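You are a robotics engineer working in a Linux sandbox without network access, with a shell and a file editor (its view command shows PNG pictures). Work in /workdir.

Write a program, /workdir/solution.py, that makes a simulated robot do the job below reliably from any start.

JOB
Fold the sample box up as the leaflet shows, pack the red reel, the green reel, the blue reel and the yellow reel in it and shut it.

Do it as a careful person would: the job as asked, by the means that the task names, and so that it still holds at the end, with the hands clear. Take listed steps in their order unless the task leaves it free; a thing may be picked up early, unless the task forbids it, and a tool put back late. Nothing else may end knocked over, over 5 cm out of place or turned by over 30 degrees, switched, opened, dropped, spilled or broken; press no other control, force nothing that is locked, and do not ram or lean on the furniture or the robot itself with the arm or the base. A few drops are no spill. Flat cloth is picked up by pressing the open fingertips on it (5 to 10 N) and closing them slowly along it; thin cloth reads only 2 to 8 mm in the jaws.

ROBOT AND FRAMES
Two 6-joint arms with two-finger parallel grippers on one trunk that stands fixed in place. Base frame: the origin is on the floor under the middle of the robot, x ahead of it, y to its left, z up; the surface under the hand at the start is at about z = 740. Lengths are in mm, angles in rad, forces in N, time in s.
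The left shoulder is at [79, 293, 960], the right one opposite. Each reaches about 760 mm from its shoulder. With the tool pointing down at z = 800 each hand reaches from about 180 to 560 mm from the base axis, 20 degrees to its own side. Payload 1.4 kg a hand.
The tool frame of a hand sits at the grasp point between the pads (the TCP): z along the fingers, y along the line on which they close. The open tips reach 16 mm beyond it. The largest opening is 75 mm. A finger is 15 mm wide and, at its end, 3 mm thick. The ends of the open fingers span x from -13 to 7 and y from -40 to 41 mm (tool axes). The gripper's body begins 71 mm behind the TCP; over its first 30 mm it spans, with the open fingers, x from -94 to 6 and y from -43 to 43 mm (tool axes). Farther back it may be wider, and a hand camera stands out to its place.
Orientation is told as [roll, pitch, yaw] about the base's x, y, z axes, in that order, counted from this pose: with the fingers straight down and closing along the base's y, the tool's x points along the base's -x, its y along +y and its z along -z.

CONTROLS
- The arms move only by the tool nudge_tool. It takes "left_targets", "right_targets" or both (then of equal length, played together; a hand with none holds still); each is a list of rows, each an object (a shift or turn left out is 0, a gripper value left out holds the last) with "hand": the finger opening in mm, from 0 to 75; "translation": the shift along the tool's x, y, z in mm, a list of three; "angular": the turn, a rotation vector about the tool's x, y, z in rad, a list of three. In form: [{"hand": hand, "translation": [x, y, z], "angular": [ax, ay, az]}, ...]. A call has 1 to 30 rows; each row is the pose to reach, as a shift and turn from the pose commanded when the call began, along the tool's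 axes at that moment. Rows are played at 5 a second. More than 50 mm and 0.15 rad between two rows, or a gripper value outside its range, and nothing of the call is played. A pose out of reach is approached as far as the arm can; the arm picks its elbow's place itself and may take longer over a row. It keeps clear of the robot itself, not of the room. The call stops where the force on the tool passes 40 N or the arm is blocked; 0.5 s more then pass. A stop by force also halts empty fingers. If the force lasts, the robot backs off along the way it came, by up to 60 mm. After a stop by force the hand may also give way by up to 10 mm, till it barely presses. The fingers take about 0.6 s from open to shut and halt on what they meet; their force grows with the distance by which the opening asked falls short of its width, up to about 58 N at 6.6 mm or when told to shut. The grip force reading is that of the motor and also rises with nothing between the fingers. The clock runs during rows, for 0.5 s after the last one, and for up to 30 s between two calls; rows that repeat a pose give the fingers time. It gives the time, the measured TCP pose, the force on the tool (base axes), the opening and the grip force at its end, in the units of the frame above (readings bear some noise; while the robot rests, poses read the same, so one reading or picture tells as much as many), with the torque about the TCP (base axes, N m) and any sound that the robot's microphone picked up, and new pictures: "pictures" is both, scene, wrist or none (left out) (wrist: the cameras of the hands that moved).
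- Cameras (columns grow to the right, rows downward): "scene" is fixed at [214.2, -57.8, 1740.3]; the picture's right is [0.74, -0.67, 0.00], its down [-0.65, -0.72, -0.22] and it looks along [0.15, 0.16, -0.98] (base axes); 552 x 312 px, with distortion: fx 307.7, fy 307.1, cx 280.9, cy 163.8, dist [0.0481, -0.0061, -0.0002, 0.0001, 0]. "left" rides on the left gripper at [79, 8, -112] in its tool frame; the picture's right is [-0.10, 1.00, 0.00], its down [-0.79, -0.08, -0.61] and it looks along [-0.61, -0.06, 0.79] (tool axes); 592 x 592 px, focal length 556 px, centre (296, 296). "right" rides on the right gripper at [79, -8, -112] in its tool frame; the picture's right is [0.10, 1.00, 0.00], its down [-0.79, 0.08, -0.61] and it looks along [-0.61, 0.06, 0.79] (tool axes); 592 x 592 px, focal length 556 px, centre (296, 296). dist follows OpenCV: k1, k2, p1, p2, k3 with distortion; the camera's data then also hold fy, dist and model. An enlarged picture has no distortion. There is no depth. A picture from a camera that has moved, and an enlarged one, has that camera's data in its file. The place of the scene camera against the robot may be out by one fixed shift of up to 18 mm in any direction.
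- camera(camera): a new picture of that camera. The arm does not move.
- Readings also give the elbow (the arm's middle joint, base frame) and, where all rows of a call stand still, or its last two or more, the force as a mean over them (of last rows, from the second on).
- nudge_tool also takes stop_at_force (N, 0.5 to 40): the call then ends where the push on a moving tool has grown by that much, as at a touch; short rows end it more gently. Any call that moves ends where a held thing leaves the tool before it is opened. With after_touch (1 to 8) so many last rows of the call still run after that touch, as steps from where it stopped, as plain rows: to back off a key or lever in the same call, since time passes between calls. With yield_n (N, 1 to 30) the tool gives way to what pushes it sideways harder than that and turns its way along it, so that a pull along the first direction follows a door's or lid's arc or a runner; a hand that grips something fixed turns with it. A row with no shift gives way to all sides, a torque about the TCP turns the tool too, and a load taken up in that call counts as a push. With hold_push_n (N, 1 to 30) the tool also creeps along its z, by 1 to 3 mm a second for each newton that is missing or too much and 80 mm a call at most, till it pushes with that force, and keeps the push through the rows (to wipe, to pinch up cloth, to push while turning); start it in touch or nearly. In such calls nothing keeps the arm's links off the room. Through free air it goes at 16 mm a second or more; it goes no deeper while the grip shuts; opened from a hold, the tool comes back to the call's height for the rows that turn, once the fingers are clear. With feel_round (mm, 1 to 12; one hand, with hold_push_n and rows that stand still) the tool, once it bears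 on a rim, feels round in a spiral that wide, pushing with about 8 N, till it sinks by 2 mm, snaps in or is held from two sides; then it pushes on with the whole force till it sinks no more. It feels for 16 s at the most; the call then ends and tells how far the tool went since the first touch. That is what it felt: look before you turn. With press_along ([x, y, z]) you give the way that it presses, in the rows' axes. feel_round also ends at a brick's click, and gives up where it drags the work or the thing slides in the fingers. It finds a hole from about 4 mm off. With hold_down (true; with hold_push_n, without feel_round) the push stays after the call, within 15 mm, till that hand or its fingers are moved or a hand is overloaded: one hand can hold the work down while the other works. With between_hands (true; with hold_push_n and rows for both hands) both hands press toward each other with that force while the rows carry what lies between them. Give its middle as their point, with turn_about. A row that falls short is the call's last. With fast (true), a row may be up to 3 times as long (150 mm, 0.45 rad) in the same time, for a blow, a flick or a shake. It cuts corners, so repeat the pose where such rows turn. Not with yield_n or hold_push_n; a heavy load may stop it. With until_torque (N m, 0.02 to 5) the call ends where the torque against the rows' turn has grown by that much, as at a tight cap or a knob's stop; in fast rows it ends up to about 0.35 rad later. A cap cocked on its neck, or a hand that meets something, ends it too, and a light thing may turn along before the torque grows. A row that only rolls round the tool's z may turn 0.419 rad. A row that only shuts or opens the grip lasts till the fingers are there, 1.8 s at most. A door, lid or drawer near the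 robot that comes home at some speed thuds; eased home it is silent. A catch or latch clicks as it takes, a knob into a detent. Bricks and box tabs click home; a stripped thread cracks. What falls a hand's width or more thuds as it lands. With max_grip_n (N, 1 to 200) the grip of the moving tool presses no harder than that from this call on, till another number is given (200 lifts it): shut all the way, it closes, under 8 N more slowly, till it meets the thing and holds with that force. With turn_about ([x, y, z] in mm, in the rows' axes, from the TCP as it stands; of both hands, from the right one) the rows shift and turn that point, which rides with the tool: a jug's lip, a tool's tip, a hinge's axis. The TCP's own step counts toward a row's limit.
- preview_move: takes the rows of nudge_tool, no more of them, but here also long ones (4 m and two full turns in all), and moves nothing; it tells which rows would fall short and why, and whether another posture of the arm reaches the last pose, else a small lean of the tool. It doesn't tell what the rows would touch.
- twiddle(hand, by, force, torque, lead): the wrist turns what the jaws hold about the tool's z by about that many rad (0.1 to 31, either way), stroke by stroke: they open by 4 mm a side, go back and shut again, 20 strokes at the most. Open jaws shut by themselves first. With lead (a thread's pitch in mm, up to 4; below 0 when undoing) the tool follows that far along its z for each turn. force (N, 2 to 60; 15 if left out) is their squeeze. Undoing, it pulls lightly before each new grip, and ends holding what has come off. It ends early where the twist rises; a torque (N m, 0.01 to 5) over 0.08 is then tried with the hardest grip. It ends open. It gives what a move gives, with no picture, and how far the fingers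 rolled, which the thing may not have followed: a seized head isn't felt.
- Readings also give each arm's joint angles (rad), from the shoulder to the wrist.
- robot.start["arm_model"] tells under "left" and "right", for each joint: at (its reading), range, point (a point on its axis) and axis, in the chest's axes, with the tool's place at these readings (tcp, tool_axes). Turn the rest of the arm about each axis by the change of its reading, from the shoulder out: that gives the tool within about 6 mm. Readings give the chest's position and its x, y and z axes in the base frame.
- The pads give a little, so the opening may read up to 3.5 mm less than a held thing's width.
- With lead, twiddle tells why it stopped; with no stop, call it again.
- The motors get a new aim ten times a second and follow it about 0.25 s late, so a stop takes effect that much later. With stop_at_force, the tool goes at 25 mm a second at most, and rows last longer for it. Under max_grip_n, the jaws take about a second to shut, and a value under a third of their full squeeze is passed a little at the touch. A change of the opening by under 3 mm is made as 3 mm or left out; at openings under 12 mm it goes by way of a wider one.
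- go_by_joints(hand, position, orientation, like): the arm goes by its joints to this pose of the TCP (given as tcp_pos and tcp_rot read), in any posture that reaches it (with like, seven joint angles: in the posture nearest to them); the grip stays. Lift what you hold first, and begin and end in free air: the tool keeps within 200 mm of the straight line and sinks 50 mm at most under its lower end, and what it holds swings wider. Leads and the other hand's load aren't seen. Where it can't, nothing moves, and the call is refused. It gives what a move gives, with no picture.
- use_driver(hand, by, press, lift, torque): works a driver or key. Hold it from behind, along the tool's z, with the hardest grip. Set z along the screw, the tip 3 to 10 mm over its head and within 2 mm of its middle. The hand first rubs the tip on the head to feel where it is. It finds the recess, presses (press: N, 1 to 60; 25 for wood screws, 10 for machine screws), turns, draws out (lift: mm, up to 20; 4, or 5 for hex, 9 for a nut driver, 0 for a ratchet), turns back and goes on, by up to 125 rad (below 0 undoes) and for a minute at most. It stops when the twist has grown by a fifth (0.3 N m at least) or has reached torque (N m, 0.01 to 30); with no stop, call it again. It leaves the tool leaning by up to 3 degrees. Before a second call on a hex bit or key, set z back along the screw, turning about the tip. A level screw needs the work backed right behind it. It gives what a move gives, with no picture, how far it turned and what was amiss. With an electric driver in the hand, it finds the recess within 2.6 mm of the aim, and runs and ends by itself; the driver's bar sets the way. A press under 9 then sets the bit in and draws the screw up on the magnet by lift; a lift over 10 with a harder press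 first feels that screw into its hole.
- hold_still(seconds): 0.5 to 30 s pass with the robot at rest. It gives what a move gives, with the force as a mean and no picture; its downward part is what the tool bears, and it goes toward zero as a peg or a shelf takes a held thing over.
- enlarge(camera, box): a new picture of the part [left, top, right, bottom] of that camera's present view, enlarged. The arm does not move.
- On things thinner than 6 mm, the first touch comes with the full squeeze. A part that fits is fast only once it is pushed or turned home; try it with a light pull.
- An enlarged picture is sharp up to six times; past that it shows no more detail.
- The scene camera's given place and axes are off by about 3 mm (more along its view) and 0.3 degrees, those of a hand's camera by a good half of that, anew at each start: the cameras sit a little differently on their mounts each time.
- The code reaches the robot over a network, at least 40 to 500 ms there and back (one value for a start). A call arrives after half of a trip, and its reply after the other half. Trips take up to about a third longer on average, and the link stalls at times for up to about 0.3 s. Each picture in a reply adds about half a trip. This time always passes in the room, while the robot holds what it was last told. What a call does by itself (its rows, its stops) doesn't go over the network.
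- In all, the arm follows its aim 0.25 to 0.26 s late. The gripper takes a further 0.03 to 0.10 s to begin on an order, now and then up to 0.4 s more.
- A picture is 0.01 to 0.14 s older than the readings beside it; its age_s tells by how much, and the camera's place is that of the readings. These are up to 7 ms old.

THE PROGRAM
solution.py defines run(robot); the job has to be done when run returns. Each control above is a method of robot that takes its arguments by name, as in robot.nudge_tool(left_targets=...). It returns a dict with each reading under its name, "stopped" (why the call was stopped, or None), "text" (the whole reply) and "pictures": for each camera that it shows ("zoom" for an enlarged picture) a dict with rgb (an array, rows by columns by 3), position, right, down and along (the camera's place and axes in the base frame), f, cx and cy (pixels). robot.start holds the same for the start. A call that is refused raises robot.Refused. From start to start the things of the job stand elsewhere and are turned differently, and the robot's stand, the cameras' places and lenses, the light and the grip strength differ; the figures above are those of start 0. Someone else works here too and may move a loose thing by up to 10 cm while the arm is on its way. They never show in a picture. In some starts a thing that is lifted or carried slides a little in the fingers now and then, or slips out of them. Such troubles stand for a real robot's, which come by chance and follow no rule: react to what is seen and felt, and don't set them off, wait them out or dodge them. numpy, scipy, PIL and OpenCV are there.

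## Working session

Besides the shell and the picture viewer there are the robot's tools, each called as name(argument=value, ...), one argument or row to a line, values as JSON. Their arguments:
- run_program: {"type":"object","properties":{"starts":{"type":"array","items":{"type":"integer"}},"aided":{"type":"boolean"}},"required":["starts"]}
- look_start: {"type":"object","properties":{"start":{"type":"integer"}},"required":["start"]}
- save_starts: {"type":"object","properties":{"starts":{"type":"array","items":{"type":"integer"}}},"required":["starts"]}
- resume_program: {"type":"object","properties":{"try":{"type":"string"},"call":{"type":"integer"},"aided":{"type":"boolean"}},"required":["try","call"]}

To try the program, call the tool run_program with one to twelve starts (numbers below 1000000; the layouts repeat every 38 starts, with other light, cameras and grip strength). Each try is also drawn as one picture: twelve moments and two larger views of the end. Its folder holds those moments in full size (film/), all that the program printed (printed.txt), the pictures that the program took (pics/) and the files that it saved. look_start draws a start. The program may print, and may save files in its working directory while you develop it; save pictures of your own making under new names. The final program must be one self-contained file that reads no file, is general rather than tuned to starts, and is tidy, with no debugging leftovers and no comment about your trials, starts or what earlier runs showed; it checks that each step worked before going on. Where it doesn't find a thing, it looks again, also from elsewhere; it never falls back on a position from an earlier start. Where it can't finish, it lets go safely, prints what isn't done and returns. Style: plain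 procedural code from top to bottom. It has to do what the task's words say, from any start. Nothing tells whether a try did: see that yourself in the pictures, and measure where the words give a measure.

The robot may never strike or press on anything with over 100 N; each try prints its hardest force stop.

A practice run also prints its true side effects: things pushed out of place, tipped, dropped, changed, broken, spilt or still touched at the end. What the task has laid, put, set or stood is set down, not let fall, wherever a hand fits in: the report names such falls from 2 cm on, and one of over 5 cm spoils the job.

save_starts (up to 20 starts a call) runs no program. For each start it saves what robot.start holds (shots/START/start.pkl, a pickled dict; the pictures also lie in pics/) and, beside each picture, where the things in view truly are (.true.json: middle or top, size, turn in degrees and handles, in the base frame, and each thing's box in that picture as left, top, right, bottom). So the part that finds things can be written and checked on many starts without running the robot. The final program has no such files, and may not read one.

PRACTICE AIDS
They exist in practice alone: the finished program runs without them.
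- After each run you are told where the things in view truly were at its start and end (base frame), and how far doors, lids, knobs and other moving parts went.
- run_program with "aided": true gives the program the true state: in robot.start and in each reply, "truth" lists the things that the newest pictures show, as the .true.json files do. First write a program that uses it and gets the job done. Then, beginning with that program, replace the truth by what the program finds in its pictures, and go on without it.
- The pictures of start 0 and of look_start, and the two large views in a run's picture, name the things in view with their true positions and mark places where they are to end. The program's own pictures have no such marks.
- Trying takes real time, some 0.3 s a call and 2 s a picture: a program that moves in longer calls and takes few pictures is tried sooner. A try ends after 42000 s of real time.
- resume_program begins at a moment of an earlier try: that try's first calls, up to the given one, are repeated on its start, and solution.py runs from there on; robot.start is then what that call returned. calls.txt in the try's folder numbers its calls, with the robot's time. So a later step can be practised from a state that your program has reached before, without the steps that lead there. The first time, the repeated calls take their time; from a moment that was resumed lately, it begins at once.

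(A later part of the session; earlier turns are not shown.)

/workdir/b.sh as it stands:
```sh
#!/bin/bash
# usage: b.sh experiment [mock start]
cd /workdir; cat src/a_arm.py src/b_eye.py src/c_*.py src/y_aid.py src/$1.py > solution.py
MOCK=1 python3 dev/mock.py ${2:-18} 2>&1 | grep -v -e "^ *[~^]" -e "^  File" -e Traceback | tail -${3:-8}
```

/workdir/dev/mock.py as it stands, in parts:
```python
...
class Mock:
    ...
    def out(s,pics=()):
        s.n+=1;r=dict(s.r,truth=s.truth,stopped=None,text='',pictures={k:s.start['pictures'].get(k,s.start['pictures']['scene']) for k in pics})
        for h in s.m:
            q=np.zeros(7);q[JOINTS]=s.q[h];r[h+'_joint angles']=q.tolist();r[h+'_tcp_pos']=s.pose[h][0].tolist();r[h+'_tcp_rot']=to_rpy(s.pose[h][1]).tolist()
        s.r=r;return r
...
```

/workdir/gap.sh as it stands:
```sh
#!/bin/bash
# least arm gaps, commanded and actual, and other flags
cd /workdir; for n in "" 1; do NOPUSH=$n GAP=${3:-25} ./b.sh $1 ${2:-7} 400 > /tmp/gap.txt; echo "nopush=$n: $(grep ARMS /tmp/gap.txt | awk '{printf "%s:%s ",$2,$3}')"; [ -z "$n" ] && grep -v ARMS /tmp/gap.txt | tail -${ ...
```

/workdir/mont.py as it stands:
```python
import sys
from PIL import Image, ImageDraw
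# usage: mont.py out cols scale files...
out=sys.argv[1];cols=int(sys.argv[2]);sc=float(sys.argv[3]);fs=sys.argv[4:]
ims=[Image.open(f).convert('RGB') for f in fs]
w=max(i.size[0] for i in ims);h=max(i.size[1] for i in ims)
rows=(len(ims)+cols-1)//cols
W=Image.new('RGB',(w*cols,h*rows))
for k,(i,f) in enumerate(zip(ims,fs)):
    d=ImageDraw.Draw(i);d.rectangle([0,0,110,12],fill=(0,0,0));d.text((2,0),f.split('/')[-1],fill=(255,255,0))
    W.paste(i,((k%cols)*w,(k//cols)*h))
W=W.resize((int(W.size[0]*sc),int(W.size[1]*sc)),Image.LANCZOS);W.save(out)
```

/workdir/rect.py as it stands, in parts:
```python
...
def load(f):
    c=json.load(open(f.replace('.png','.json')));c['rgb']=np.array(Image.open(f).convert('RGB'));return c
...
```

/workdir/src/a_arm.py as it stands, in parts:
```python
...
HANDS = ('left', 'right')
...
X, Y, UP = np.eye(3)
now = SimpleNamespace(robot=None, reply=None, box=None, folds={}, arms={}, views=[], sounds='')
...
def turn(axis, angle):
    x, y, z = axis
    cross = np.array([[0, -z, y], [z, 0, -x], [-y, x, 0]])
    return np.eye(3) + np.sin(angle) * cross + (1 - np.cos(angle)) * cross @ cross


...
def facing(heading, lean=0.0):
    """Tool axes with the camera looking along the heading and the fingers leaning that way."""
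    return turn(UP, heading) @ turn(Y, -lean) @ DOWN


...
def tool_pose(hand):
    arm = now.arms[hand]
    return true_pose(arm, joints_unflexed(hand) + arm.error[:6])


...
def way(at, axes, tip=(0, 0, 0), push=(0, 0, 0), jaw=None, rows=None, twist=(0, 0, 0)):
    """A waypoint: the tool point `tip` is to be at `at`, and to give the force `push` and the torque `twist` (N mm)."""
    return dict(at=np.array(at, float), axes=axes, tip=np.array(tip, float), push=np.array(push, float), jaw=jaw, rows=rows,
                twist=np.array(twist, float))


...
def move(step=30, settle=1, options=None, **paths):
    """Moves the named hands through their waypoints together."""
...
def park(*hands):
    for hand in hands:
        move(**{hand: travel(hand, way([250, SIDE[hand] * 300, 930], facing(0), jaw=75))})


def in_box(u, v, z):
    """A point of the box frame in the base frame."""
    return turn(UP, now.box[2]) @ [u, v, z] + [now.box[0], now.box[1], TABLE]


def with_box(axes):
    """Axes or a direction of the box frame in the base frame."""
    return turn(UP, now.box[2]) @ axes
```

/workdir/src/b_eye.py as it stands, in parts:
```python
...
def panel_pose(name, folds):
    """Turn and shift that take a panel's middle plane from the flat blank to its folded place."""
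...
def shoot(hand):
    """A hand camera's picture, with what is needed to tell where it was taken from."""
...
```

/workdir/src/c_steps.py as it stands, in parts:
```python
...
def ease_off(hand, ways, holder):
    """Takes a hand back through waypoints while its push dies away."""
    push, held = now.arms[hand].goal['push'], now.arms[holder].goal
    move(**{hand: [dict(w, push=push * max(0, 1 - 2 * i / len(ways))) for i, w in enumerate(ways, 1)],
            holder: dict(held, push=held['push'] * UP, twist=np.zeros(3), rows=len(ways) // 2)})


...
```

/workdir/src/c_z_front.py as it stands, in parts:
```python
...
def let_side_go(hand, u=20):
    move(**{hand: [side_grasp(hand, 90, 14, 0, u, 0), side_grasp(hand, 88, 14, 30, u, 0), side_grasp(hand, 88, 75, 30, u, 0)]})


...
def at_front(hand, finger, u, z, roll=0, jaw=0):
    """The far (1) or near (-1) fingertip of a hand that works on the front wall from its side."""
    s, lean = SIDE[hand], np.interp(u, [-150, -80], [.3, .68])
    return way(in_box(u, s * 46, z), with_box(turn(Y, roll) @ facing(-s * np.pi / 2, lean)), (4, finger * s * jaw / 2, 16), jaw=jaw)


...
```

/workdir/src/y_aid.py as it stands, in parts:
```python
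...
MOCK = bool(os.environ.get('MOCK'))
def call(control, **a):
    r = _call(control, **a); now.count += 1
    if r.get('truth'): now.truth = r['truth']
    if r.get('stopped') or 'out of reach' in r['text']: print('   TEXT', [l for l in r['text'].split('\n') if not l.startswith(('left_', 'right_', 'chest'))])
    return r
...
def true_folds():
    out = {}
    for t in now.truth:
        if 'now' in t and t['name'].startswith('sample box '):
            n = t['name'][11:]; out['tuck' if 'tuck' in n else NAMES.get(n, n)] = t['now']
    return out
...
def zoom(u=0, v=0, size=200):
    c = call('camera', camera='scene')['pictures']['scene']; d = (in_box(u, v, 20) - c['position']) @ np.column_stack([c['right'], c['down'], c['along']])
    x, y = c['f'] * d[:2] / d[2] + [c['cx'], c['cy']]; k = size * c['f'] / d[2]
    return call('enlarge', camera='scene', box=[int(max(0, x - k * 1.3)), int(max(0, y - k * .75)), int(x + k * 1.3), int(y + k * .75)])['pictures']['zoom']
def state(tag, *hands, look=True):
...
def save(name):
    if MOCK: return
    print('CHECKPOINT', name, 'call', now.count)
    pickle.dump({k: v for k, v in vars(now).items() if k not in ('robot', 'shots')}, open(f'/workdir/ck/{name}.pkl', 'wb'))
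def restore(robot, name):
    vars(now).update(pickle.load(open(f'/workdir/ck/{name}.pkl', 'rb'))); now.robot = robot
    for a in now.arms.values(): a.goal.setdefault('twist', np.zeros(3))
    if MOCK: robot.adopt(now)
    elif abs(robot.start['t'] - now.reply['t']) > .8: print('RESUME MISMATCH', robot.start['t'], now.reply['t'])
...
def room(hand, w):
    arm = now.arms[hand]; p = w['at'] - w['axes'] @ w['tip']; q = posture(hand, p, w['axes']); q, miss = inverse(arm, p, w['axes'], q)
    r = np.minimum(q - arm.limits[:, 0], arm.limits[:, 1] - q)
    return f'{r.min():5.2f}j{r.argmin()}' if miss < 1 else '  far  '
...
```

View /workdir/pics/leaf.png

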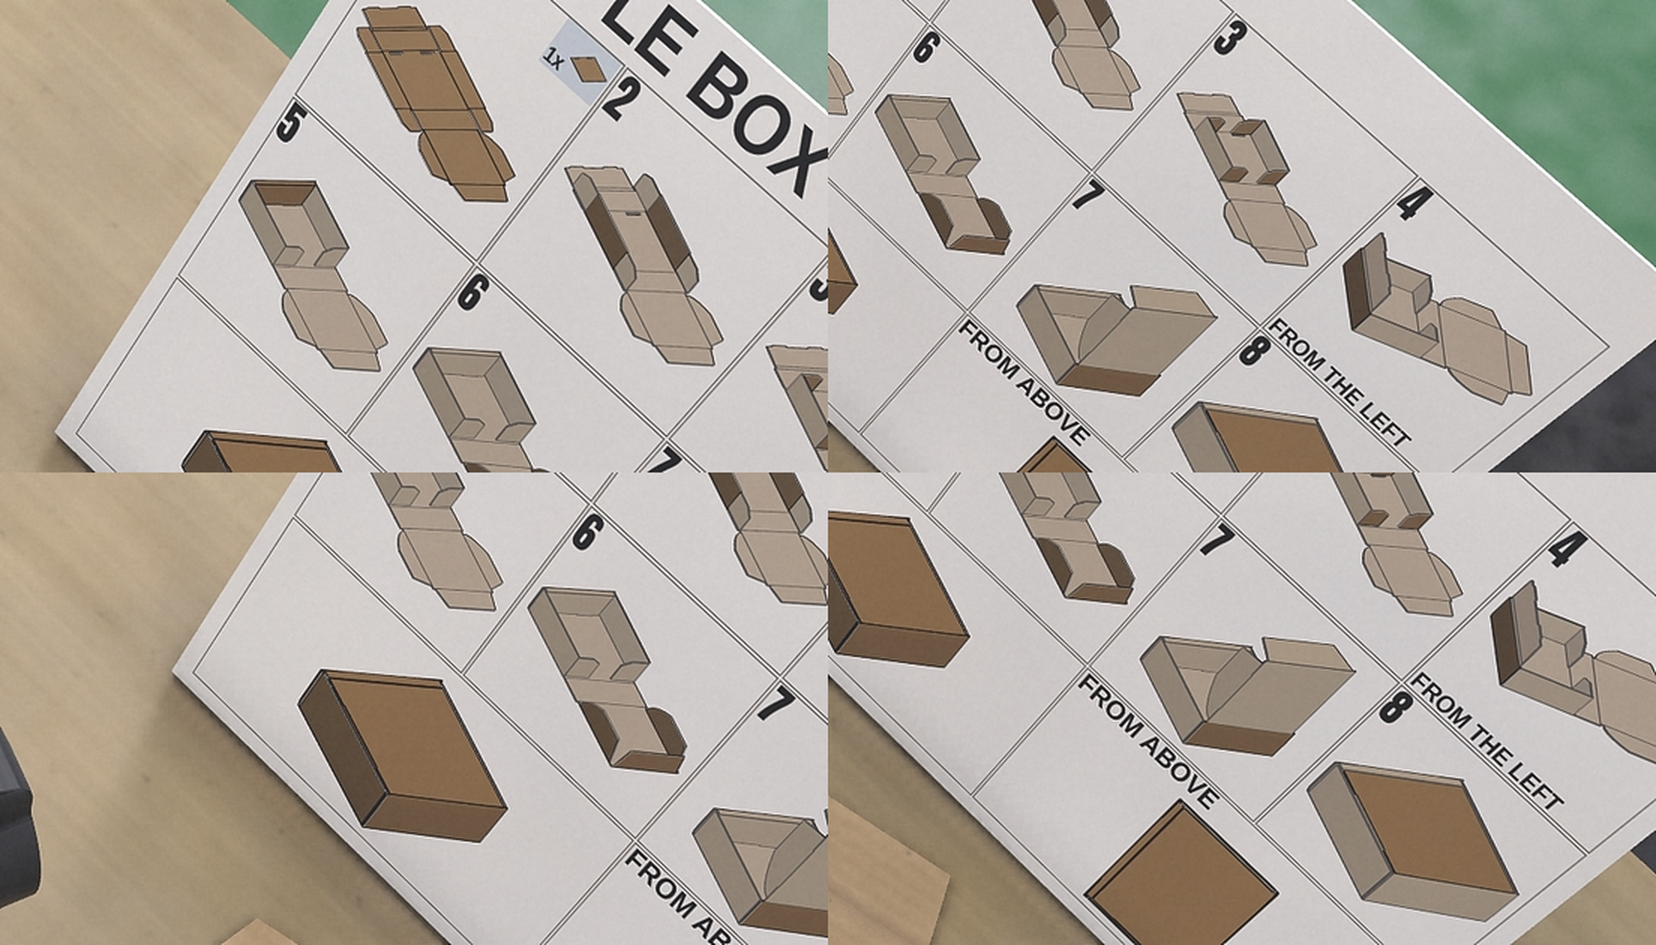

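```bash
cd /workdir; cat >> src/y_aid.py <<'E'

def tab(tag, *hands):
    if MOCK: return
    state(tag, *hands); f = true_folds()
    if 'inner' in f:
        R, s = panel_pose('inner', f); print('      f/t/i', f['front'], f['top'], f['inner'], 'tab', (R @ [-173.9, 0, 0] + s)[[0, 2]].round(1))
E
cat > src/e5.py <<'E'
def run(robot):
    restore(robot, 'half7'); hand, other = 'right', 'left'
    held = now.arms[other].goal
    def go(F, Z, u=-61, z=15):
        w = at_front(hand, -1, u, z, .42, 15); push = with_box([-F, 0, Z]); level = push * [1, 1, 0] * .9
        move(**{hand: dict(w, push=push, rows=3), other: dict(held, push=-UP * 16 - level, twist=-np.cross(w['at'] - held['at'], level) * UP, rows=3)}); tab('F %d %d' % (F, Z), hand)
    go(2, 0, -50, 14); go(5, 1, -56); go(8, 2); go(10, 3); go(12, 4); go(13, 5); save('home7')
    go(12, 0); go(12, -4); go(12, -8)
    print(now.reply['text'][-300:])
    ease_off(hand, [at_front(hand, -1, -61 + i, 14, .42, 15) for i in range(16)] + [at_front(hand, -1, -40, 90, 0, 15)], other); tab('off')
    let_side_go('left'); tab('free'); park(*HANDS); zoom()
E
./b.sh e5 7
```

```text
mock ok 15 calls
```

resume_program(
  try="068_start7",
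  call=237,
  aided=true,
)

```text
start 7: the program ran to its end; ended at 534 s after 26 calls; force stops 0; side effects: none; picture: runs/069_start7/film.png
truly, at the start (base frame, mm): sample box middle [306.0, -21.0, 741.0], turned -90.0 degrees; reel middle [336.0, 304.0, 754.0], turned 93.0 degrees; sample box inside top [307.0, -21.0, 743.0], turned -90.0 degrees; reel middle [246.0, 299.0, 754.0], turned 93.0 degrees; reel middle [303.0, -382.0, 754.0], turned -19.0 degrees; reel middle [332.0, -297.0, 754.0], turned -19.0 degrees; sample box left side middle [305.0, 85.0, 741.0], turned to -0.0 degrees (shut 90.0, open 0.0); sample box right back ear middle [401.0, -126.0, 741.0], turned to 0.0 degrees (shut 90.0, open 0.0); sample box right side middle [306.0, -126.0, 741.0], turned to -0.0 degrees (shut 90.0, open 0.0); sample box left back ear middle [400.0, 85.0, 741.0], turned to 0.0 degrees (shut 90.0, open 0.0); sample box left front ear middle [207.0, 84.0, 741.0], turned to -0.0 degrees (shut 90.0, open 0.0); sample box back wall middle [401.0, -20.0, 741.0], turned to -0.0 degrees (shut 90.0, open 0.0); sample box right lid wing middle [495.0, -115.0, 741.0], turned to 0.0 degrees (shut 90.0, open 0.0); sample box right front ear middle [209.0, -127.0, 741.0], turned to -0.0 degrees (shut 90.0, open 0.0); sample box front wall middle [210.0, -21.0, 741.0], turned to -0.0 degrees (shut 90.0, open 0.0); second sample tray middle [318.0, -340.0, 746.0], turned -19.0 degrees
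truly, at the end (base frame, mm): sample box middle [379.0, -18.0, 742.0], turned -91.0 degrees; reel middle [336.0, 304.0, 754.0], turned 93.0 degrees; sample box inside top [381.0, -18.0, 743.0], turned -91.0 degrees; reel middle [246.0, 299.0, 754.0], turned 93.0 degrees; reel middle [303.0, -382.0, 754.0], turned -19.0 degrees; reel middle [332.0, -297.0, 754.0], turned -19.0 degrees; first sample tray middle [291.0, 301.0, 746.0], turned 93.0 degrees; second sample tray middle [318.0, -340.0, 746.0], turned -19.0 degrees; sample box right front ear middle [305.0, -74.0, 770.0], turned to 79.1 degrees (shut 90.0, open 0.0); sample box right side middle [378.0, -104.0, 765.0], turned to 79.3 degrees (shut 90.0, open 0.0); sample box left front ear middle [312.0, 42.0, 772.0], turned to 89.6 degrees (shut 90.0, open 0.0); sample box inner wall middle [300.0, -17.0, 795.0], turned to 63.5 degrees (shut 90.0, open 0.0); sample box left side middle [381.0, 69.0, 765.0], turned to 76.6 degrees (shut 90.0, open 0.0); sample box wall top middle [278.0, -16.0, 783.0], turned to 42.8 degrees (shut 90.0, open 0.0); sample box front wall middle [293.0, -16.0, 760.0], turned to 51.7 degrees (shut 90.0, open 0.0); sample box right back ear middle [444.0, -78.0, 770.0], turned to 95.0 degrees (shut 90.0, open 0.0)
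truly, parts that move: sample box left side turns from 90 (shut) to 0 (open) degrees: -0 at the start, -0 to 92 on the way, 76.6 at the end; sample box right back ear turns from 90 (shut) to 0 (open) degrees: 0 at the start, 0 to 95 on the way, 95 at the end; sample box right side turns from 90 (shut) to 0 (open) degrees: -0 at the start, -0 to 89.7 on the way, 79.3 at the end; sample box left back ear turns from 90 (shut) to 0 (open) degrees: 0 at the start, 0 to 95.3 on the way, 95.3 at the end; sample box left front ear turns from 90 (shut) to 0 (open) degrees: -0 at the start, -0 to 93.4 on the way, 89.6 at the end; sample box back wall turns from 90 (shut) to 0 (open) degrees: -0 at the start, -0 to 0.1 on the way, -0 at the end; sample box right lid wing turns from 90 (shut) to 0 (open) degrees: 0 at the start, 0 to 0 on the way, 0 at the end; sample box right front ear turns from 90 (shut) to 0 (open) degrees: -0 at the start, -0 to 79.1 on the way, 79.1 at the end
F 2 0 #239 r e[0,2,7] F[-4,-1,4] o14.4 g0 | 381,-19,741 y0 t0  
      f/t/i 88.1 76.5 80.9 tab [-47.   8.]
F 5 1 #241 r e[6,1,4] F[9,-1,0] o14.1 g0 | 381,-19,741 y0 t0 inner=88 
      f/t/i 88.4 76.2 87.5 tab [-51.9   6.1]
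F 8 2 #243 r e[7,2,3] F[12,1,-3] o14.1 g0 | 380,-18,741 y0 t0 top=74 
F 10 3 #245 r e[6,3,3] F[13,1,-3] o13.7 g0 | 380,-18,741 y0 t0 top=73 
F 12 4 #247 r e[3,3,2] F[15,1,-5] o13.7 g0 | 380,-18,742 y-1 t0  
F 13 5 #249 r e[0,4,3] F[15,1,-5] o13.3 g0 | 379,-18,742 y-1 t0 front=90 top=70 
CHECKPOINT home7 call 249
F 12 0 #251 r e[-1,4,3] F[11,1,0] o13.7 g0 | 379,-18,742 y-1 t0  
F 12 -4 #253 r e[-1,5,4] F[11,1,3] o13.7 g0 | 379,-18,741 y-1 t0  
F 12 -8 #255 r e[-2,5,4] F[11,1,6] o14.1 g0 | 379,-18,741 y-1 t0  
.874, 0.611, 0.749, -1.026]
right_elbow: [231.0, -216.0, 1162.2]
left joints allow a turn about the tool's z of: [2.793, -1.222]
right joints allow a turn about the tool's z of: [3.142, -1.047]
chest position: [-0.2, -0.0, 959.9]
chest axes: [[1.0, 0.0, 0.0003], [0.0, 1.0, 0.0], [-0.0003, 0.0, 1.0]]
off #257 | 379,-18,741 y-1 t0 front=52 inner=64 rs=79 top=43 
      f/t/i 51.7 42.8 63.5 tab [-56.8  63.6]
free #259 | 379,-18,742 y-1 t0 ls=77 
      f/t/i 51.7 42.8 63.5 tab [-56.8  63.6]
```

```bash
cd /workdir; ls runs/069_start7/pics | tail -4; ls runs/069_start7/film; python3 mont.py pics/a.png 2 1 $(ls runs/069_start7/film/*.png | sed -n '7p;8p')
```

```text
304_scene.json
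304_scene.png
305_zoom.json
305_zoom.png
00_450s.png
01_474s.png
02_499s.png
03_501s.png
04_505s.png
05_506s.png
06_510s.png
07_512s.png
08_515s.png
09_521s.png
10_533s.png
11_534s.png
```

View /workdir/pics/a.png

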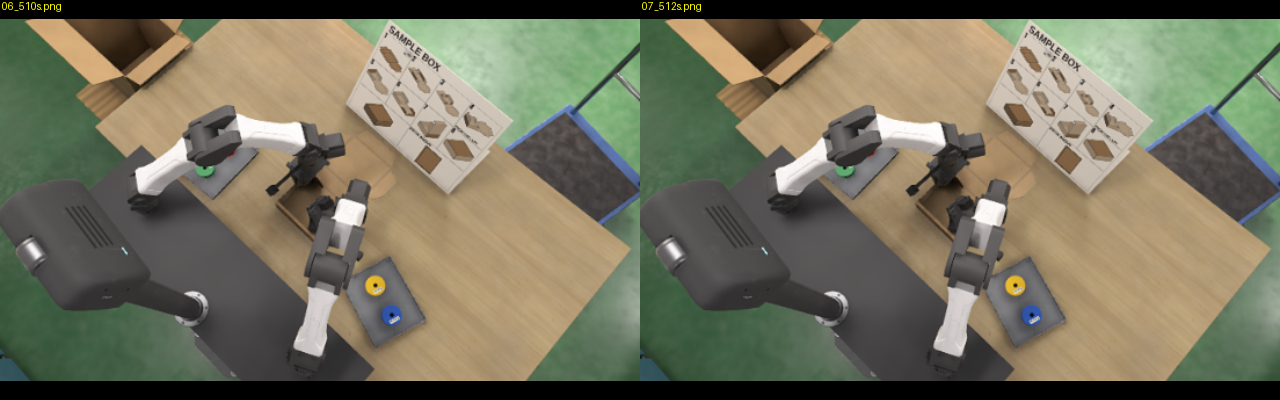

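```bash
cd /workdir; python3 - <<'E'
s=open('src/y_aid.py').read()
s=s[:s.index('def tab(')]+'''def tab(tag, *hands):
    if MOCK: return
    f = {}
    for c in ('scene', 'right', 'left'):
        call('camera', camera=c); f.update(true_folds())
        if c == 'scene': state(tag, *hands, look=False)
        if {'front', 'top', 'inner'} <= set(f): break
    if {'front', 'top', 'inner'} <= set(f):
        R, s = panel_pose('inner', f); print('      f/t/i', f['front'], f['top'], f['inner'], 'tab', (R @ [-173.9, 0, 0] + s)[[0, 2]].round(1))
    else: print(f)
'''
open('src/y_aid.py','w').write(s)
E
cat > src/e5.py <<'E'
def run(robot):
    restore(robot, 'home7'); hand, other = 'right', 'left'
    held = now.arms[other].goal
    def go(F, Z, u=-61, z=15):
        w = at_front(hand, -1, u, z, .42, 15); push = with_box([-F, 0, Z]); level = push * [1, 1, 0] * .9
        move(**{hand: dict(w, push=push, rows=3), other: dict(held, push=-UP * 16 - level, twist=-np.cross(w['at'] - held['at'], level) * UP, rows=3)}); tab('F %d %d' % (F, Z), hand)
    tab('home', hand); shoot('right'); shoot('left')
    go(12, -8); go(10, -14); go(6, -14); shoot('right'); shoot('left')
E
./b.sh e5 7
```

```text
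mock ok 7 calls
```

resume_program(
  try="069_start7",
  call=249,
  aided=true,
)

```text
start 7: the program ran to its end; ended at 517 s after 11 calls; force stops 0; side effects: sample box inner is still touched; sample box left side is still touched; sample box right side is still touched; picture: runs/070_start7/film.png
truly, at the start (base frame, mm): sample box middle [306.0, -21.0, 741.0], turned -90.0 degrees; reel middle [336.0, 304.0, 754.0], turned 93.0 degrees; sample box inside top [307.0, -21.0, 743.0], turned -90.0 degrees; reel middle [246.0, 299.0, 754.0], turned 93.0 degrees; reel middle [303.0, -382.0, 754.0], turned -19.0 degrees; reel middle [332.0, -297.0, 754.0], turned -19.0 degrees; sample box left side middle [305.0, 85.0, 741.0], turned to -0.0 degrees (shut 90.0, open 0.0); sample box right back ear middle [401.0, -126.0, 741.0], turned to 0.0 degrees (shut 90.0, open 0.0); sample box right side middle [306.0, -126.0, 741.0], turned to -0.0 degrees (shut 90.0, open 0.0); sample box left back ear middle [400.0, 85.0, 741.0], turned to 0.0 degrees (shut 90.0, open 0.0); sample box left front ear middle [207.0, 84.0, 741.0], turned to -0.0 degrees (shut 90.0, open 0.0); sample box back wall middle [401.0, -20.0, 741.0], turned to -0.0 degrees (shut 90.0, open 0.0); sample box right lid wing middle [495.0, -115.0, 741.0], turned to 0.0 degrees (shut 90.0, open 0.0); sample box right front ear middle [209.0, -127.0, 741.0], turned to -0.0 degrees (shut 90.0, open 0.0); sample box front wall middle [210.0, -21.0, 741.0], turned to -0.0 degrees (shut 90.0, open 0.0); second sample tray middle [318.0, -340.0, 746.0], turned -19.0 degrees
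truly, at the end (base frame, mm): sample box middle [379.0, -18.0, 741.0], turned -91.0 degrees; reel middle [246.0, 299.0, 754.0], turned 93.0 degrees; reel middle [303.0, -382.0, 754.0], turned -19.0 degrees; reel middle [332.0, -297.0, 754.0], turned -19.0 degrees; sample box left side middle [381.0, 63.0, 766.0], turned to 91.8 degrees (shut 90.0, open 0.0); sample box inner wall middle [314.0, -16.0, 768.0], turned to 110.4 degrees (shut 90.0, open 0.0); sample box front wall middle [307.0, -16.0, 766.0], turned to 90.0 degrees (shut 90.0, open 0.0); sample box wall top middle [311.0, -16.0, 791.0], turned to 69.6 degrees (shut 90.0, open 0.0); sample box left back ear middle [446.0, 35.0, 765.0], turned to 95.3 degrees (shut 90.0, open 0.0); sample box right side middle [377.0, -100.0, 766.0], turned to 88.3 degrees (shut 90.0, open 0.0); sample box back wall middle [475.0, -20.0, 742.0], turned to 0.0 degrees (shut 90.0, open 0.0); sample box left lid wing middle [570.0, 73.0, 742.0], turned to 0.0 degrees (shut 90.0, open 0.0); sample box lid middle [565.0, -22.0, 742.0], turned to -0.0 degrees (shut 90.0, open 0.0); sample box right lid wing middle [566.0, -117.0, 742.0], turned to 0.0 degrees (shut 90.0, open 0.0); first sample tray middle [291.0, 301.0, 746.0], turned 93.0 degrees; sample box lid flap middle [651.0, -24.0, 742.0], turned to 0.0 degrees (shut 90.0, open 0.0)
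truly, parts that move: sample box left side turns from 90 (shut) to 0 (open) degrees: -0 at the start, -0 to 91.8 on the way, 91.8 at the end; sample box right back ear turns from 90 (shut) to 0 (open) degrees: 0 at the start, 0 to 0 on the way, 0 at the end; sample box right side turns from 90 (shut) to 0 (open) degrees: -0 at the start, -0 to 88.3 on the way, 88.3 at the end; sample box left back ear turns from 90 (shut) to 0 (open) degrees: 0 at the start, 0 to 95.3 on the way, 95.3 at the end; sample box left front ear turns from 90 (shut) to 0 (open) degrees: -0 at the start, -0 to -0 on the way, -0 at the end; sample box back wall turns from 90 (shut) to 0 (open) degrees: -0 at the start, -0 to 0.1 on the way, 0 at the end; sample box right lid wing turns from 90 (shut) to 0 (open) degrees: 0 at the start, 0 to 0 on the way, 0 at the end; sample box right front ear turns from 90 (shut) to 0 (open) degrees: -0 at the start, -0 to 89.8 on the way, 89.6 at the end
home #250 r e[0,4,3] F[15,1,-5] o13.3 g0 | 379,-18,742 y-1 t0 inner=110 rfe=90 
      f/t/i 89.9 69.8 110.2 tab [-65.3   4.3]
F 12 -8 #254 r e[-1,5,4] F[8,0,8] o14.1 g0 | 379,-18,741 y-1 t0  
      f/t/i 90.0 69.6 110.5 tab [-65.4   4.3]
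F 10 -14 #256 r e[-2,5,2] F[9,2,14] o14.1 g0 | 379,-18,741 y-1 t0  
      f/t/i 90.0 69.6 110.4 tab [-65.3   4.3]
F 6 -14 #258 r e[-3,4,2] F[5,2,14] o14.1 g0 | 379,-18,741 y-1 t0  
      f/t/i 90.0 69.6 110.4 tab [-65.3   4.3]
```

```bash
cd /workdir; ls runs/070_start7/pics | grep png | tail -8; python3 mont.py pics/a.png 2 1 $(ls runs/070_start7/pics/*.png | grep -E "right|left" | tail -4)
```

```text
294_scene.png
295_right.png
296_left.png
298_scene.png
300_scene.png
302_scene.png
303_right.png
304_left.png
```

View /workdir/pics/a.png

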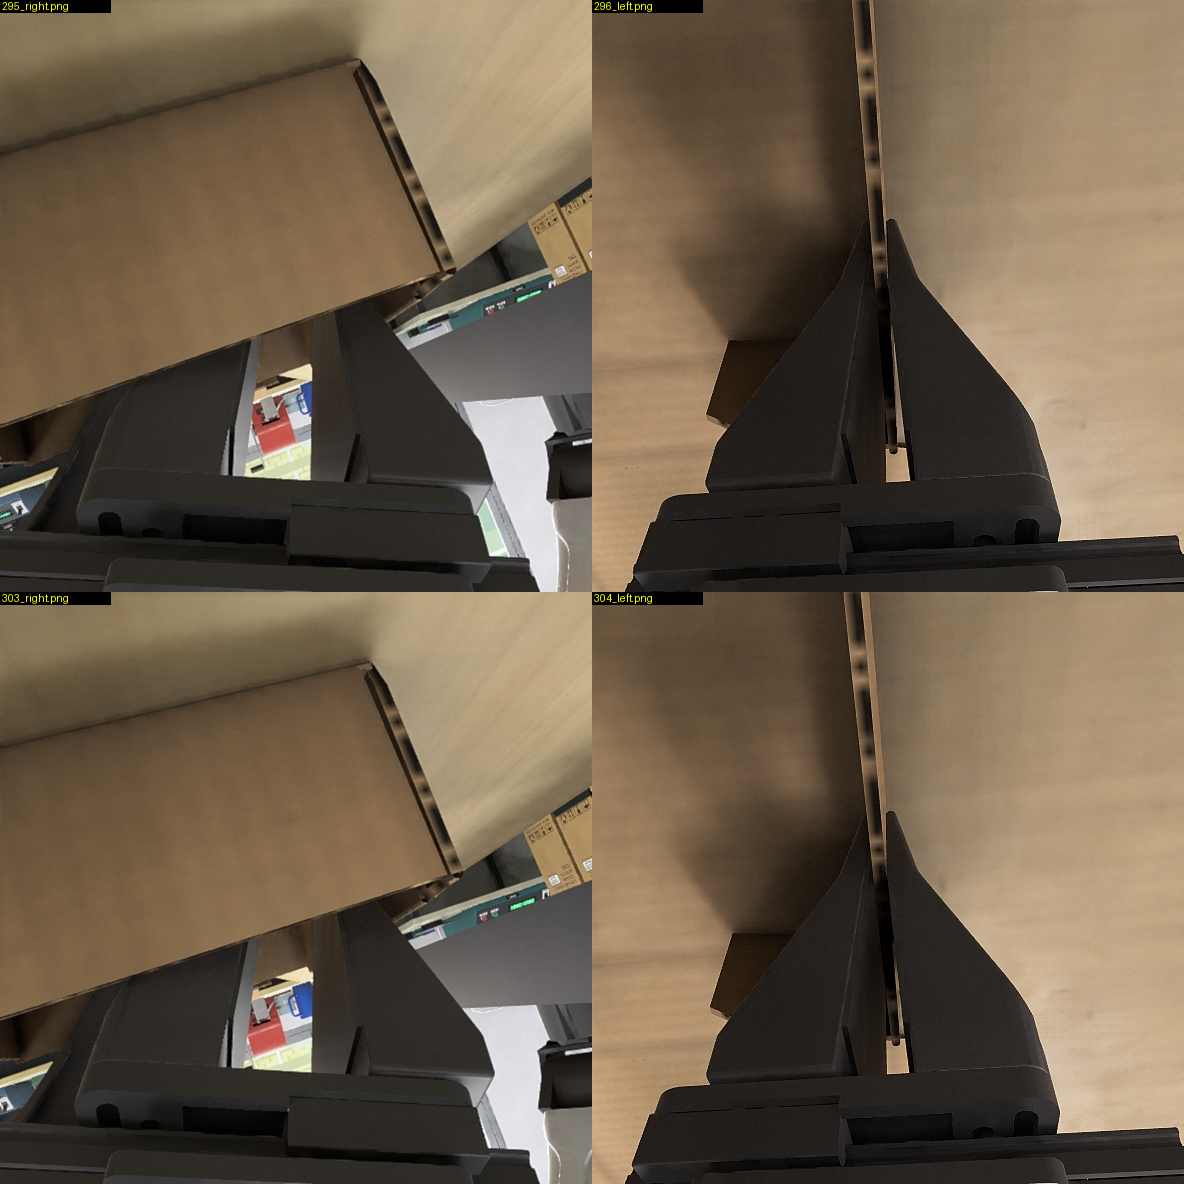

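```bash
cd /workdir; cat >> src/y_aid.py <<'E'

RECT = {'base': (-71.6, 71.5, -81.5, 81.5), 'front': (-119.7, -71.6, -81.8, 81.8), 'top': (-126.4, -119.7, -78.2, 78.2), 'inner': (-171, -126.4, -77, 77),
        'back': (71.5, 119.6, -80.8, 80.8), 'lid': (119.6, 250.7, -76.9, 76.9), 'tuck': (250.7, 290.2, -65, 65), 'left side': (-68.2, 68.2, 81.5, 128.1),
        'left front ear': (-127, -68.2, 84, 126.4), 'left back ear': (68.2, 122.6, 84, 126.4), 'left wing': (150, 235, 76.9, 115.8)}
RECT.update({n.replace('left', 'right'): (a, b, -d, -c) for n, (a, b, c, d) in RECT.items() if 'left' in n})
def hull_points(o):
    t = np.linspace(0, 1, 39)[:, None]; out = []
    for s in 1, -1:
        a = np.array([[7, o / 2, 16], [7, o / 2 + 3, 16], [-8, o / 2 + 3, 16], [-8, o / 2, 16]]); b = np.array([[7, o / 2, -60], [7, o / 2 + 27, -60], [-80, o / 2 + 27, -60], [-80, o / 2, -60]])
        for i in range(4):
            for k in np.linspace(0, 1, 7)[:-1]:
                out.append(((a[i] * (1 - k) + a[(i + 1) % 4] * k) * (1 - t) + (b[i] * (1 - k) + b[(i + 1) % 4] * k) * t) * [1, s, 1])
    g = lambda x, y, z: np.stack(np.meshgrid(x, y, z), -1).reshape(-1, 3)
    w = max(o / 2 + 27, 43)
    out += [g(np.linspace(-94, 7, 18), np.linspace(-w, w, 18), [-62, -75]), g([-60, -30, 7], np.linspace(-65, 65, 20), [-80, -100]), g(np.linspace(60, 100, 8), np.linspace(-30, 30, 10), [-105, -125])]
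    return np.concatenate(out)
def clearance(p, R, o, folds, limit=12):
    P = (hull_points(o) @ R.T + p - in_box(0, 0, 0)) @ turn(UP, now.box[2]); H = hull_points(o); out = {}
    for n, (a, b, c, d) in RECT.items():
        Q, s = panel_pose(n, folds); L = (P - s) @ Q
        e = np.abs(L - [(a + b) / 2, (c + d) / 2, 0]) - [(b - a) / 2, (d - c) / 2, 1.4]
        dist = np.linalg.norm(e.clip(0), axis=1) + e.max(1).clip(max=0)
        if dist.min() < limit: out[n] = f'{dist.min():.0f}@{H[dist.argmin()].round().astype(int).tolist()}'.replace(' ', '')
    if P[:, 2].min() < limit: out['table'] = f'{P[:, 2].min():.0f}'
    return out
def clear_way(w, folds, o=None, limit=12): return clearance(w['at'] - w['axes'] @ w['tip'], w['axes'], w['jaw'] if o is None else o, {**now.folds, **folds}, limit)
E
cat > src/e6.py <<'E'
def run(robot):
    restore(robot, 'home7'); F={'front':90,'top':70,'inner':110,'right side':88,'left side':92,'right front ear':90,'left front ear':90}
    print(clearance(*tool_pose('right'), 14, {**now.folds, **F}))
    for v in 46,36,26:
      for lean in .68,.55:
        for roll in .42,.3:
          for z in 14,20:
            w=way(in_box(-61,-v,z), with_box(turn(Y, roll) @ facing(np.pi / 2, lean)), (4,0,16), jaw=0)
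            print(v,lean,roll,z,clear_way(w,F,limit=20),room('right',w))
E
./b.sh e6 7 40
```

```text
{'base': '7@[7,-10,16]', 'front': '6@[7,10,16]', 'top': '2@[7,23,-24]', 'inner': '-0@[7,10,16]', 'right side': '-1@[7,-29,-44]', 'right front ear': '3@[7,10,16]', 'table': '9'}
46 0.68 0.42 14 {'base': '8@[7,-3,16]', 'front': '6@[7,3,16]', 'top': '2@[7,17,-28]', 'inner': '-1@[7,3,16]', 'right side': '-1@[7,-14,-40]', 'right front ear': '2@[7,3,16]', 'table': '11'}  0.75j4
46 0.68 0.42 20 {'base': '14@[7,-3,16]', 'front': '6@[7,3,16]', 'top': '2@[7,14,-20]', 'inner': '-1@[7,3,16]', 'right side': '0@[7,-20,-38]', 'right front ear': '2@[7,3,16]', 'table': '17'}  0.75j4
46 0.68 0.3 14 {'base': '9@[7,-3,16]', 'front': '3@[7,17,-28]', 'top': '-1@[7,18,-30]', 'inner': '-1@[-1,13,-16]', 'right side': '-1@[7,-20,-38]', 'right front ear': '-0@[7,15,-22]', 'table': '11'}  0.81j4
46 0.68 0.3 20 {'base': '15@[7,-3,16]', 'front': '3@[7,14,-20]', 'top': '-1@[7,15,-22]', 'inner': '-1@[-1,13,-16]', 'right side': '3@[7,-19,-34]', 'right front ear': '0@[7,13,-16]', 'table': '17'}  0.81j4
46 0.55 0.42 14 {'base': '9@[7,-3,16]', 'front': '6@[7,3,16]', 'top': '3@[7,16,-24]', 'inner': '-0@[7,3,16]', 'right side': '3@[7,-22,-44]', 'right front ear': '2@[7,3,16]', 'table': '11'}  0.84j3
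46 0.55 0.42 20 {'base': '15@[7,-3,16]', 'front': '6@[7,3,16]', 'top': '2@[7,14,-18]', 'inner': '-0@[7,3,16]', 'right side': '7@[7,-20,-38]', 'right front ear': '2@[7,3,16]', 'table': '17'}  0.83j3
46 0.55 0.3 14 {'base': '9@[7,-3,16]', 'front': '4@[7,16,-24]', 'top': '-1@[7,16,-26]', 'inner': '-1@[7,9,-4]', 'right side': '6@[7,-20,-38]', 'right front ear': '1@[7,14,-20]', 'table': '12'}  0.92j4
46 0.55 0.3 20 {'base': '15@[7,-3,16]', 'front': '4@[7,14,-18]', 'top': '-1@[7,14,-20]', 'inner': '-1@[7,9,-4]', 'right side': '9@[7,-19,-34]', 'right front ear': '1@[7,12,-14]', 'table': '18'}  0.92j4
36 0.68 0.42 14 {'base': '8@[7,-3,16]', 'front': '6@[7,3,16]', 'top': '2@[7,17,-28]', 'inner': '-1@[7,3,16]', 'right side': '2@[7,-24,-50]', 'right front ear': '2@[7,3,16]', 'table': '11'}  0.75j4
36 0.68 0.42 20 {'base': '14@[7,-3,16]', 'front': '6@[7,3,16]', 'top': '2@[7,14,-20]', 'inner': '-1@[7,3,16]', 'right side': '7@[7,-23,-46]', 'right front ear': '2@[7,3,16]', 'table': '17'}  0.75j4
36 0.68 0.3 14 {'base': '9@[7,-3,16]', 'front': '3@[7,17,-28]', 'top': '-1@[7,18,-30]', 'inner': '-1@[-1,13,-16]', 'right side': '6@[7,-23,-46]', 'right front ear': '-0@[7,16,-24]', 'table': '11'}  0.81j4
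36 0.68 0.3 20 {'base': '15@[7,-3,16]', 'front': '3@[7,14,-20]', 'top': '-1@[7,15,-22]', 'inner': '-1@[-1,13,-16]', 'right side': '10@[7,-21,-42]', 'right front ear': '0@[7,13,-16]', 'table': '17'}  0.81j4
36 0.55 0.42 14 {'base': '9@[7,-3,16]', 'front': '6@[7,3,16]', 'top': '3@[7,16,-24]', 'inner': '-0@[7,3,16]', 'right side': '8@[7,-43,-62]', 'right front ear': '2@[7,3,16]', 'table': '11'}  0.85j3
36 0.55 0.42 20 {'base': '15@[7,-3,16]', 'front': '6@[7,3,16]', 'top': '2@[7,14,-18]', 'inner': '-0@[7,3,16]', 'right side': '14@[7,-43,-62]', 'right front ear': '2@[7,3,16]', 'table': '17'}  0.84j3
36 0.55 0.3 14 {'base': '9@[7,-3,16]', 'front': '4@[7,16,-24]', 'top': '-1@[7,16,-26]', 'inner': '-1@[7,9,-4]', 'right side': '14@[7,-23,-46]', 'right front ear': '1@[7,14,-20]', 'table': '12'}  0.92j4
36 0.55 0.3 20 {'base': '15@[7,-3,16]', 'front': '4@[7,14,-18]', 'top': '-1@[7,14,-20]', 'inner': '-1@[7,9,-4]', 'right side': '17@[7,-21,-40]', 'right front ear': '1@[7,12,-14]', 'table': '18'}  0.92j4
26 0.68 0.42 14 {'base': '8@[7,-3,16]', 'front': '6@[7,3,16]', 'top': '2@[7,17,-28]', 'inner': '-1@[7,3,16]', 'right side': '5@[7,-43,-62]', 'right front ear': '2@[7,3,16]', 'table': '11'}  0.75j4
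26 0.68 0.42 20 {'base': '14@[7,-3,16]', 'front': '6@[7,3,16]', 'top': '2@[7,14,-20]', 'inner': '-1@[7,3,16]', 'right side': '9@[7,-43,-62]', 'right front ear': '2@[7,3,16]', 'table': '17'}  0.75j4
26 0.68 0.3 14 {'base': '9@[7,-3,16]', 'front': '3@[7,17,-28]', 'top': '-1@[7,18,-30]', 'inner': '-1@[-1,13,-16]', 'right side': '10@[7,-43,-62]', 'right front ear': '-0@[7,16,-24]', 'table': '11'}  0.81j4
26 0.68 0.3 20 {'base': '15@[7,-3,16]', 'front': '3@[7,14,-20]', 'top': '-1@[7,15,-22]', 'inner': '-1@[-1,13,-16]', 'right side': '16@[7,-43,-62]', 'right front ear': '0@[7,13,-16]', 'table': '17'}  0.81j4
26 0.55 0.42 14 {'base': '9@[7,-3,16]', 'front': '6@[7,3,16]', 'top': '3@[7,16,-24]', 'inner': '-0@[7,3,16]', 'right side': '13@[7,-65,-80]', 'right front ear': '2@[7,3,16]', 'table': '11'}  0.85j4
26 0.55 0.42 20 {'base': '15@[7,-3,16]', 'front': '6@[7,3,16]', 'top': '2@[7,14,-18]', 'inner': '-0@[7,3,16]', 'right side': '19@[7,-43,-62]', 'right front ear': '2@[7,3,16]', 'table': '17'}  0.84j3
26 0.55 0.3 14 {'base': '9@[7,-3,16]', 'front': '4@[7,16,-24]', 'top': '-1@[7,16,-26]', 'inner': '-1@[7,9,-4]', 'right side': '20@[7,-43,-62]', 'right front ear': '1@[7,14,-20]', 'table': '12'}  0.92j4
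26 0.55 0.3 20 {'base': '15@[7,-3,16]', 'front': '4@[7,14,-18]', 'top': '-1@[7,14,-20]', 'inner': '-1@[7,9,-4]', 'right front ear': '1@[7,12,-14]', 'table': '18'}  0.92j4
mock ok 0 calls
```

```bash
cd /workdir; cat > src/e5.py <<'E'
def run(robot):
    restore(robot, 'half7'); hand, other = 'right', 'left'
    held = now.arms[other].goal
    def at(u, z): return way(in_box(u, -42, z), with_box(turn(Y, .42) @ facing(np.pi / 2, .6)), (4, 0, 16), jaw=0)
    def go(F, Z, u=-61, z=20):
        w = at(u, z); push = with_box([-F, 0, Z]); level = push * [1, 1, 0] * .9
        move(**{hand: dict(w, push=push, rows=3), other: dict(held, push=-UP * 16 - level, twist=-np.cross(w['at'] - held['at'], level) * UP, rows=3)}); tab('F %d %d' % (F, Z), hand)
        if not MOCK and F > 4: print('      ', clearance(*tool_pose(hand), 0, {**now.folds, **now.shown}, 5))
    go(2, 0, -48, 19); go(5, 0, -56); go(8, 1); go(10, 2); go(12, 2); save('home7')
    go(10, -3); go(10, -7); go(8, -9)
    ease_off(hand, [at(-61 + i, 18) for i in range(16)] + [at(-40, 90)], other); tab('off')
    let_side_go('left'); tab('free'); park(*HANDS); zoom()
E
./gap.sh e5 7 30; ./b.sh e5 7
```

```text
nopush=: 8:17 
mock ok 14 calls
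nopush=1: 0:2 1:1 2:2 3:3 4:3 5:3 6:3 7:3 8:4 9:30 
mock ok 14 calls
```

```bash
cd /workdir; NOPUSH=1 GAP=30 ./b.sh e5 7 20; sed -i 's/in_box(u, -42, z), with_box(turn(Y, .42) @ facing(np.pi \/ 2, .6))/in_box(u, -38, z), with_box(turn(Y, .42) @ facing(np.pi \/ 2, .72))/' src/e5.py;  NOPUSH=1 GAP=30 ./b.sh e5 7 20;  sed -i 's/in_box(u, -38, z), with_box(turn(Y, .42) @ facing(np.pi \/ 2, .72))/in_box(u, -40, z), with_box(turn(Y, .42) @ facing(np.pi \/ 2, .68))/' src/e5.py;  NOPUSH=1 GAP=30 ./b.sh e5 7 20; python3 -c "
import numpy as np; print(np.load('ck/hand.npy').round())"
```

```text
   ARMS 0 2 [[396.0, 61.0, 775.0], [338.0, -60.0, 776.0]] ([(3, -2, 66, -69), (3, -76, 39, -45)], [397.0, -9.0, 839.0])
   ARMS 1 1 [[396.0, 61.0, 775.0], [333.0, -59.0, 782.0]] ([(3, -2, 66, -69), (3, -76, 39, -45)], [397.0, -9.0, 839.0])
   ARMS 2 2 [[396.0, 61.0, 775.0], [328.0, -59.0, 782.0]] ([(3, -2, 66, -69), (3, -76, 39, -45)], [397.0, -9.0, 839.0])
   ARMS 3 3 [[396.0, 61.0, 775.0], [325.0, -59.0, 782.0]] ([(3, -2, 66, -69), (3, -76, 39, -45)], [398.0, -9.0, 839.0])
   ARMS 4 3 [[396.0, 61.0, 775.0], [325.0, -59.0, 782.0]] ([(3, -2, 66, -69), (3, -76, 39, -45)], [398.0, -9.0, 839.0])
   ARMS 5 3 [[396.0, 61.0, 775.0], [325.0, -59.0, 782.0]] ([(3, -2, 66, -69), (3, -76, 39, -45)], [398.0, -9.0, 839.0])
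   ARMS 6 3 [[396.0, 61.0, 775.0], [325.0, -59.0, 782.0]] ([(3, -2, 66, -69), (3, -76, 39, -45)], [398.0, -9.0, 839.0])
   ARMS 7 3 [[396.0, 61.0, 775.0], [325.0, -59.0, 782.0]] ([(3, -2, 66, -69), (3, -76, 39, -45)], [398.0, -9.0, 839.0])
   ARMS 8 4 [[396.0, 61.0, 775.0], [327.0, -61.0, 775.0]] ([(3, -2, 66, -69), (3, -76, 39, -45)], [397.0, -9.0, 839.0])
   ARMS 9 30 [[399.0, 65.0, 781.0], [352.0, -63.0, 857.0]] ([(3, -2, 66, -69), (3, -22, -25, 20)], [400.0, -2.0, 848.0])
mock ok 14 calls
   ARMS 0 14 [[396.0, 61.0, 775.0], [341.0, -60.0, 779.0]] ([(3, -2, 66, -69), (3, -76, 39, -45)], [397.0, -9.0, 839.0])
   ARMS 1 9 [[396.0, 61.0, 775.0], [331.0, -55.0, 783.0]] ([(3, -2, 66, -69), (3, -76, 39, -45)], [397.0, -9.0, 839.0])
   ARMS 2 9 [[396.0, 61.0, 775.0], [327.0, -55.0, 783.0]] ([(3, -2, 66, -69), (3, -76, 39, -45)], [397.0, -9.0, 839.0])
   ARMS 3 10 [[396.0, 61.0, 775.0], [323.0, -55.0, 783.0]] ([(3, -2, 66, -69), (3, -76, 39, -45)], [398.0, -9.0, 839.0])
   ARMS 4 10 [[396.0, 61.0, 775.0], [323.0, -55.0, 783.0]] ([(3, -2, 66, -69), (3, -76, 39, -45)], [398.0, -9.0, 839.0])
   ARMS 5 10 [[396.0, 61.0, 775.0], [323.0, -55.0, 783.0]] ([(3, -2, 66, -69), (3, -76, 39, -45)], [398.0, -9.0, 839.0])
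   ARMS 6 10 [[396.0, 61.0, 775.0], [323.0, -55.0, 783.0]] ([(3, -2, 66, -69), (3, -76, 39, -45)], [398.0, -9.0, 839.0])
   ARMS 7 10 [[396.0, 61.0, 775.0], [323.0, -55.0, 783.0]] ([(3, -2, 66, -69), (3, -76, 39, -45)], [397.0, -9.0, 839.0])
   ARMS 8 9 [[396.0, 61.0, 775.0], [326.0, -57.0, 775.0]] ([(3, -2, 66, -69), (3, -76, 39, -45)], [397.0, -9.0, 839.0])
   ARMS 9 26 [[399.0, 65.0, 781.0], [351.0, -58.0, 858.0]] ([(3, -2, 66, -69), (3, -22, -25, 20)], [400.0, -2.0, 848.0])
mock ok 14 calls
   ARMS 0 6 [[396.0, 61.0, 775.0], [338.0, -56.0, 777.0]] ([(3, -2, 66, -69), (3, -76, 39, -45)], [397.0, -9.0, 839.0])
   ARMS 1 6 [[396.0, 61.0, 775.0], [331.0, -57.0, 783.0]] ([(3, -2, 66, -69), (3, -76, 39, -45)], [397.0, -9.0, 839.0])
   ARMS 2 7 [[396.0, 61.0, 775.0], [327.0, -57.0, 783.0]] ([(3, -2, 66, -69), (3, -76, 39, -45)], [397.0, -9.0, 839.0])
   ARMS 3 8 [[396.0, 61.0, 775.0], [324.0, -57.0, 783.0]] ([(3, -2, 66, -69), (3, -76, 39, -45)], [398.0, -9.0, 839.0])
   ARMS 4 8 [[396.0, 61.0, 775.0], [324.0, -57.0, 783.0]] ([(3, -2, 66, -69), (3, -76, 39, -45)], [398.0, -9.0, 839.0])
   ARMS 5 8 [[396.0, 61.0, 775.0], [324.0, -57.0, 783.0]] ([(3, -2, 66, -69), (3, -76, 39, -45)], [398.0, -9.0, 839.0])
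   ARMS 6 8 [[396.0, 61.0, 775.0], [324.0, -57.0, 783.0]] ([(3, -2, 66, -69), (3, -76, 39, -45)], [398.0, -9.0, 839.0])
   ARMS 7 8 [[396.0, 61.0, 775.0], [324.0, -57.0, 783.0]] ([(3, -2, 66, -69), (3, -76, 39, -45)], [398.0, -9.0, 839.0])
   ARMS 8 8 [[396.0, 61.0, 775.0], [326.0, -59.0, 776.0]] ([(3, -2, 66, -69), (3, -76, 39, -45)], [397.0, -9.0, 839.0])
   ARMS 9 28 [[399.0, 65.0, 781.0], [351.0, -60.0, 858.0]] ([(3, -2, 66, -69), (3, -22, -25, 20)], [400.0, -2.0, 848.0])
mock ok 14 calls
[[   3.    1.  -22.  -25.   20.    6.    1.]
 [   3.    1.  -24.   23.  -29.    6.    1.]
 [   3.    1.  -76.   39.  -45.    4.   -0.]
 [   3.    1.   -2.   66.  -69.    7.   -0.]
 [   3.    1. -107.   24.  -81.    3.   -0.]
 [   3.    1.  -36.  -16.  -81.    5.   -0.]
 [   3.    1.  -84.   65.  -62.    8.   -0.]
 [   3.    1.  -59.   58. -119.    3.   -0.]
 [   3.    0.   51.   20.  -85.   11.   -0.]
 [   3.    0.   72.  -17.  -99.    9.   -0.]
 [   3.    0.   23.    1. -128.    6.    0.]
 [   2.    0.   14.    0.    0.   31.    0.]
 [   2.    0.  -17.   -1.    1.   30.    0.]
 [   1.    0.  -74.   11.  -17.   22.    0.]
 [   1.    0.  -53.   20.   18.    7.    0.]
 [   1.    0.  -78.    8.   34.   10.   -0.]
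 [   1.    0.  -87.   20.   10.   10.    0.]
 [   1.    0.  -86.  -17.   -3.   11.   -0.]
 [   1.    0.   80.  -12.  -14.   18.   -0.]
 [   1.    0.   75.  -11.   11.   23.    0.]
 [   1.    0.   77.   12.  -50.    6.   -0.]
 [   0.    0.    5.   -0.   -5.   51.    0.]
 [   0.    0. -200.    7.  -16.   35.    0.]]
```

```bash
cd /workdir; sed -i 's/in_box(u, -40, z), with_box(turn(Y, .42) @ facing(np.pi \/ 2, .68))/in_box(u, -38, z), with_box(turn(Y, .42) @ facing(np.pi \/ 2, .72))/; s/z=20/z=22/; s/-48, 19/-48, 22/; s/-61 + i, 18/-61 + i, 22/' src/e5.py; ./b.sh e5 7
```

```text
mock ok 14 calls
```

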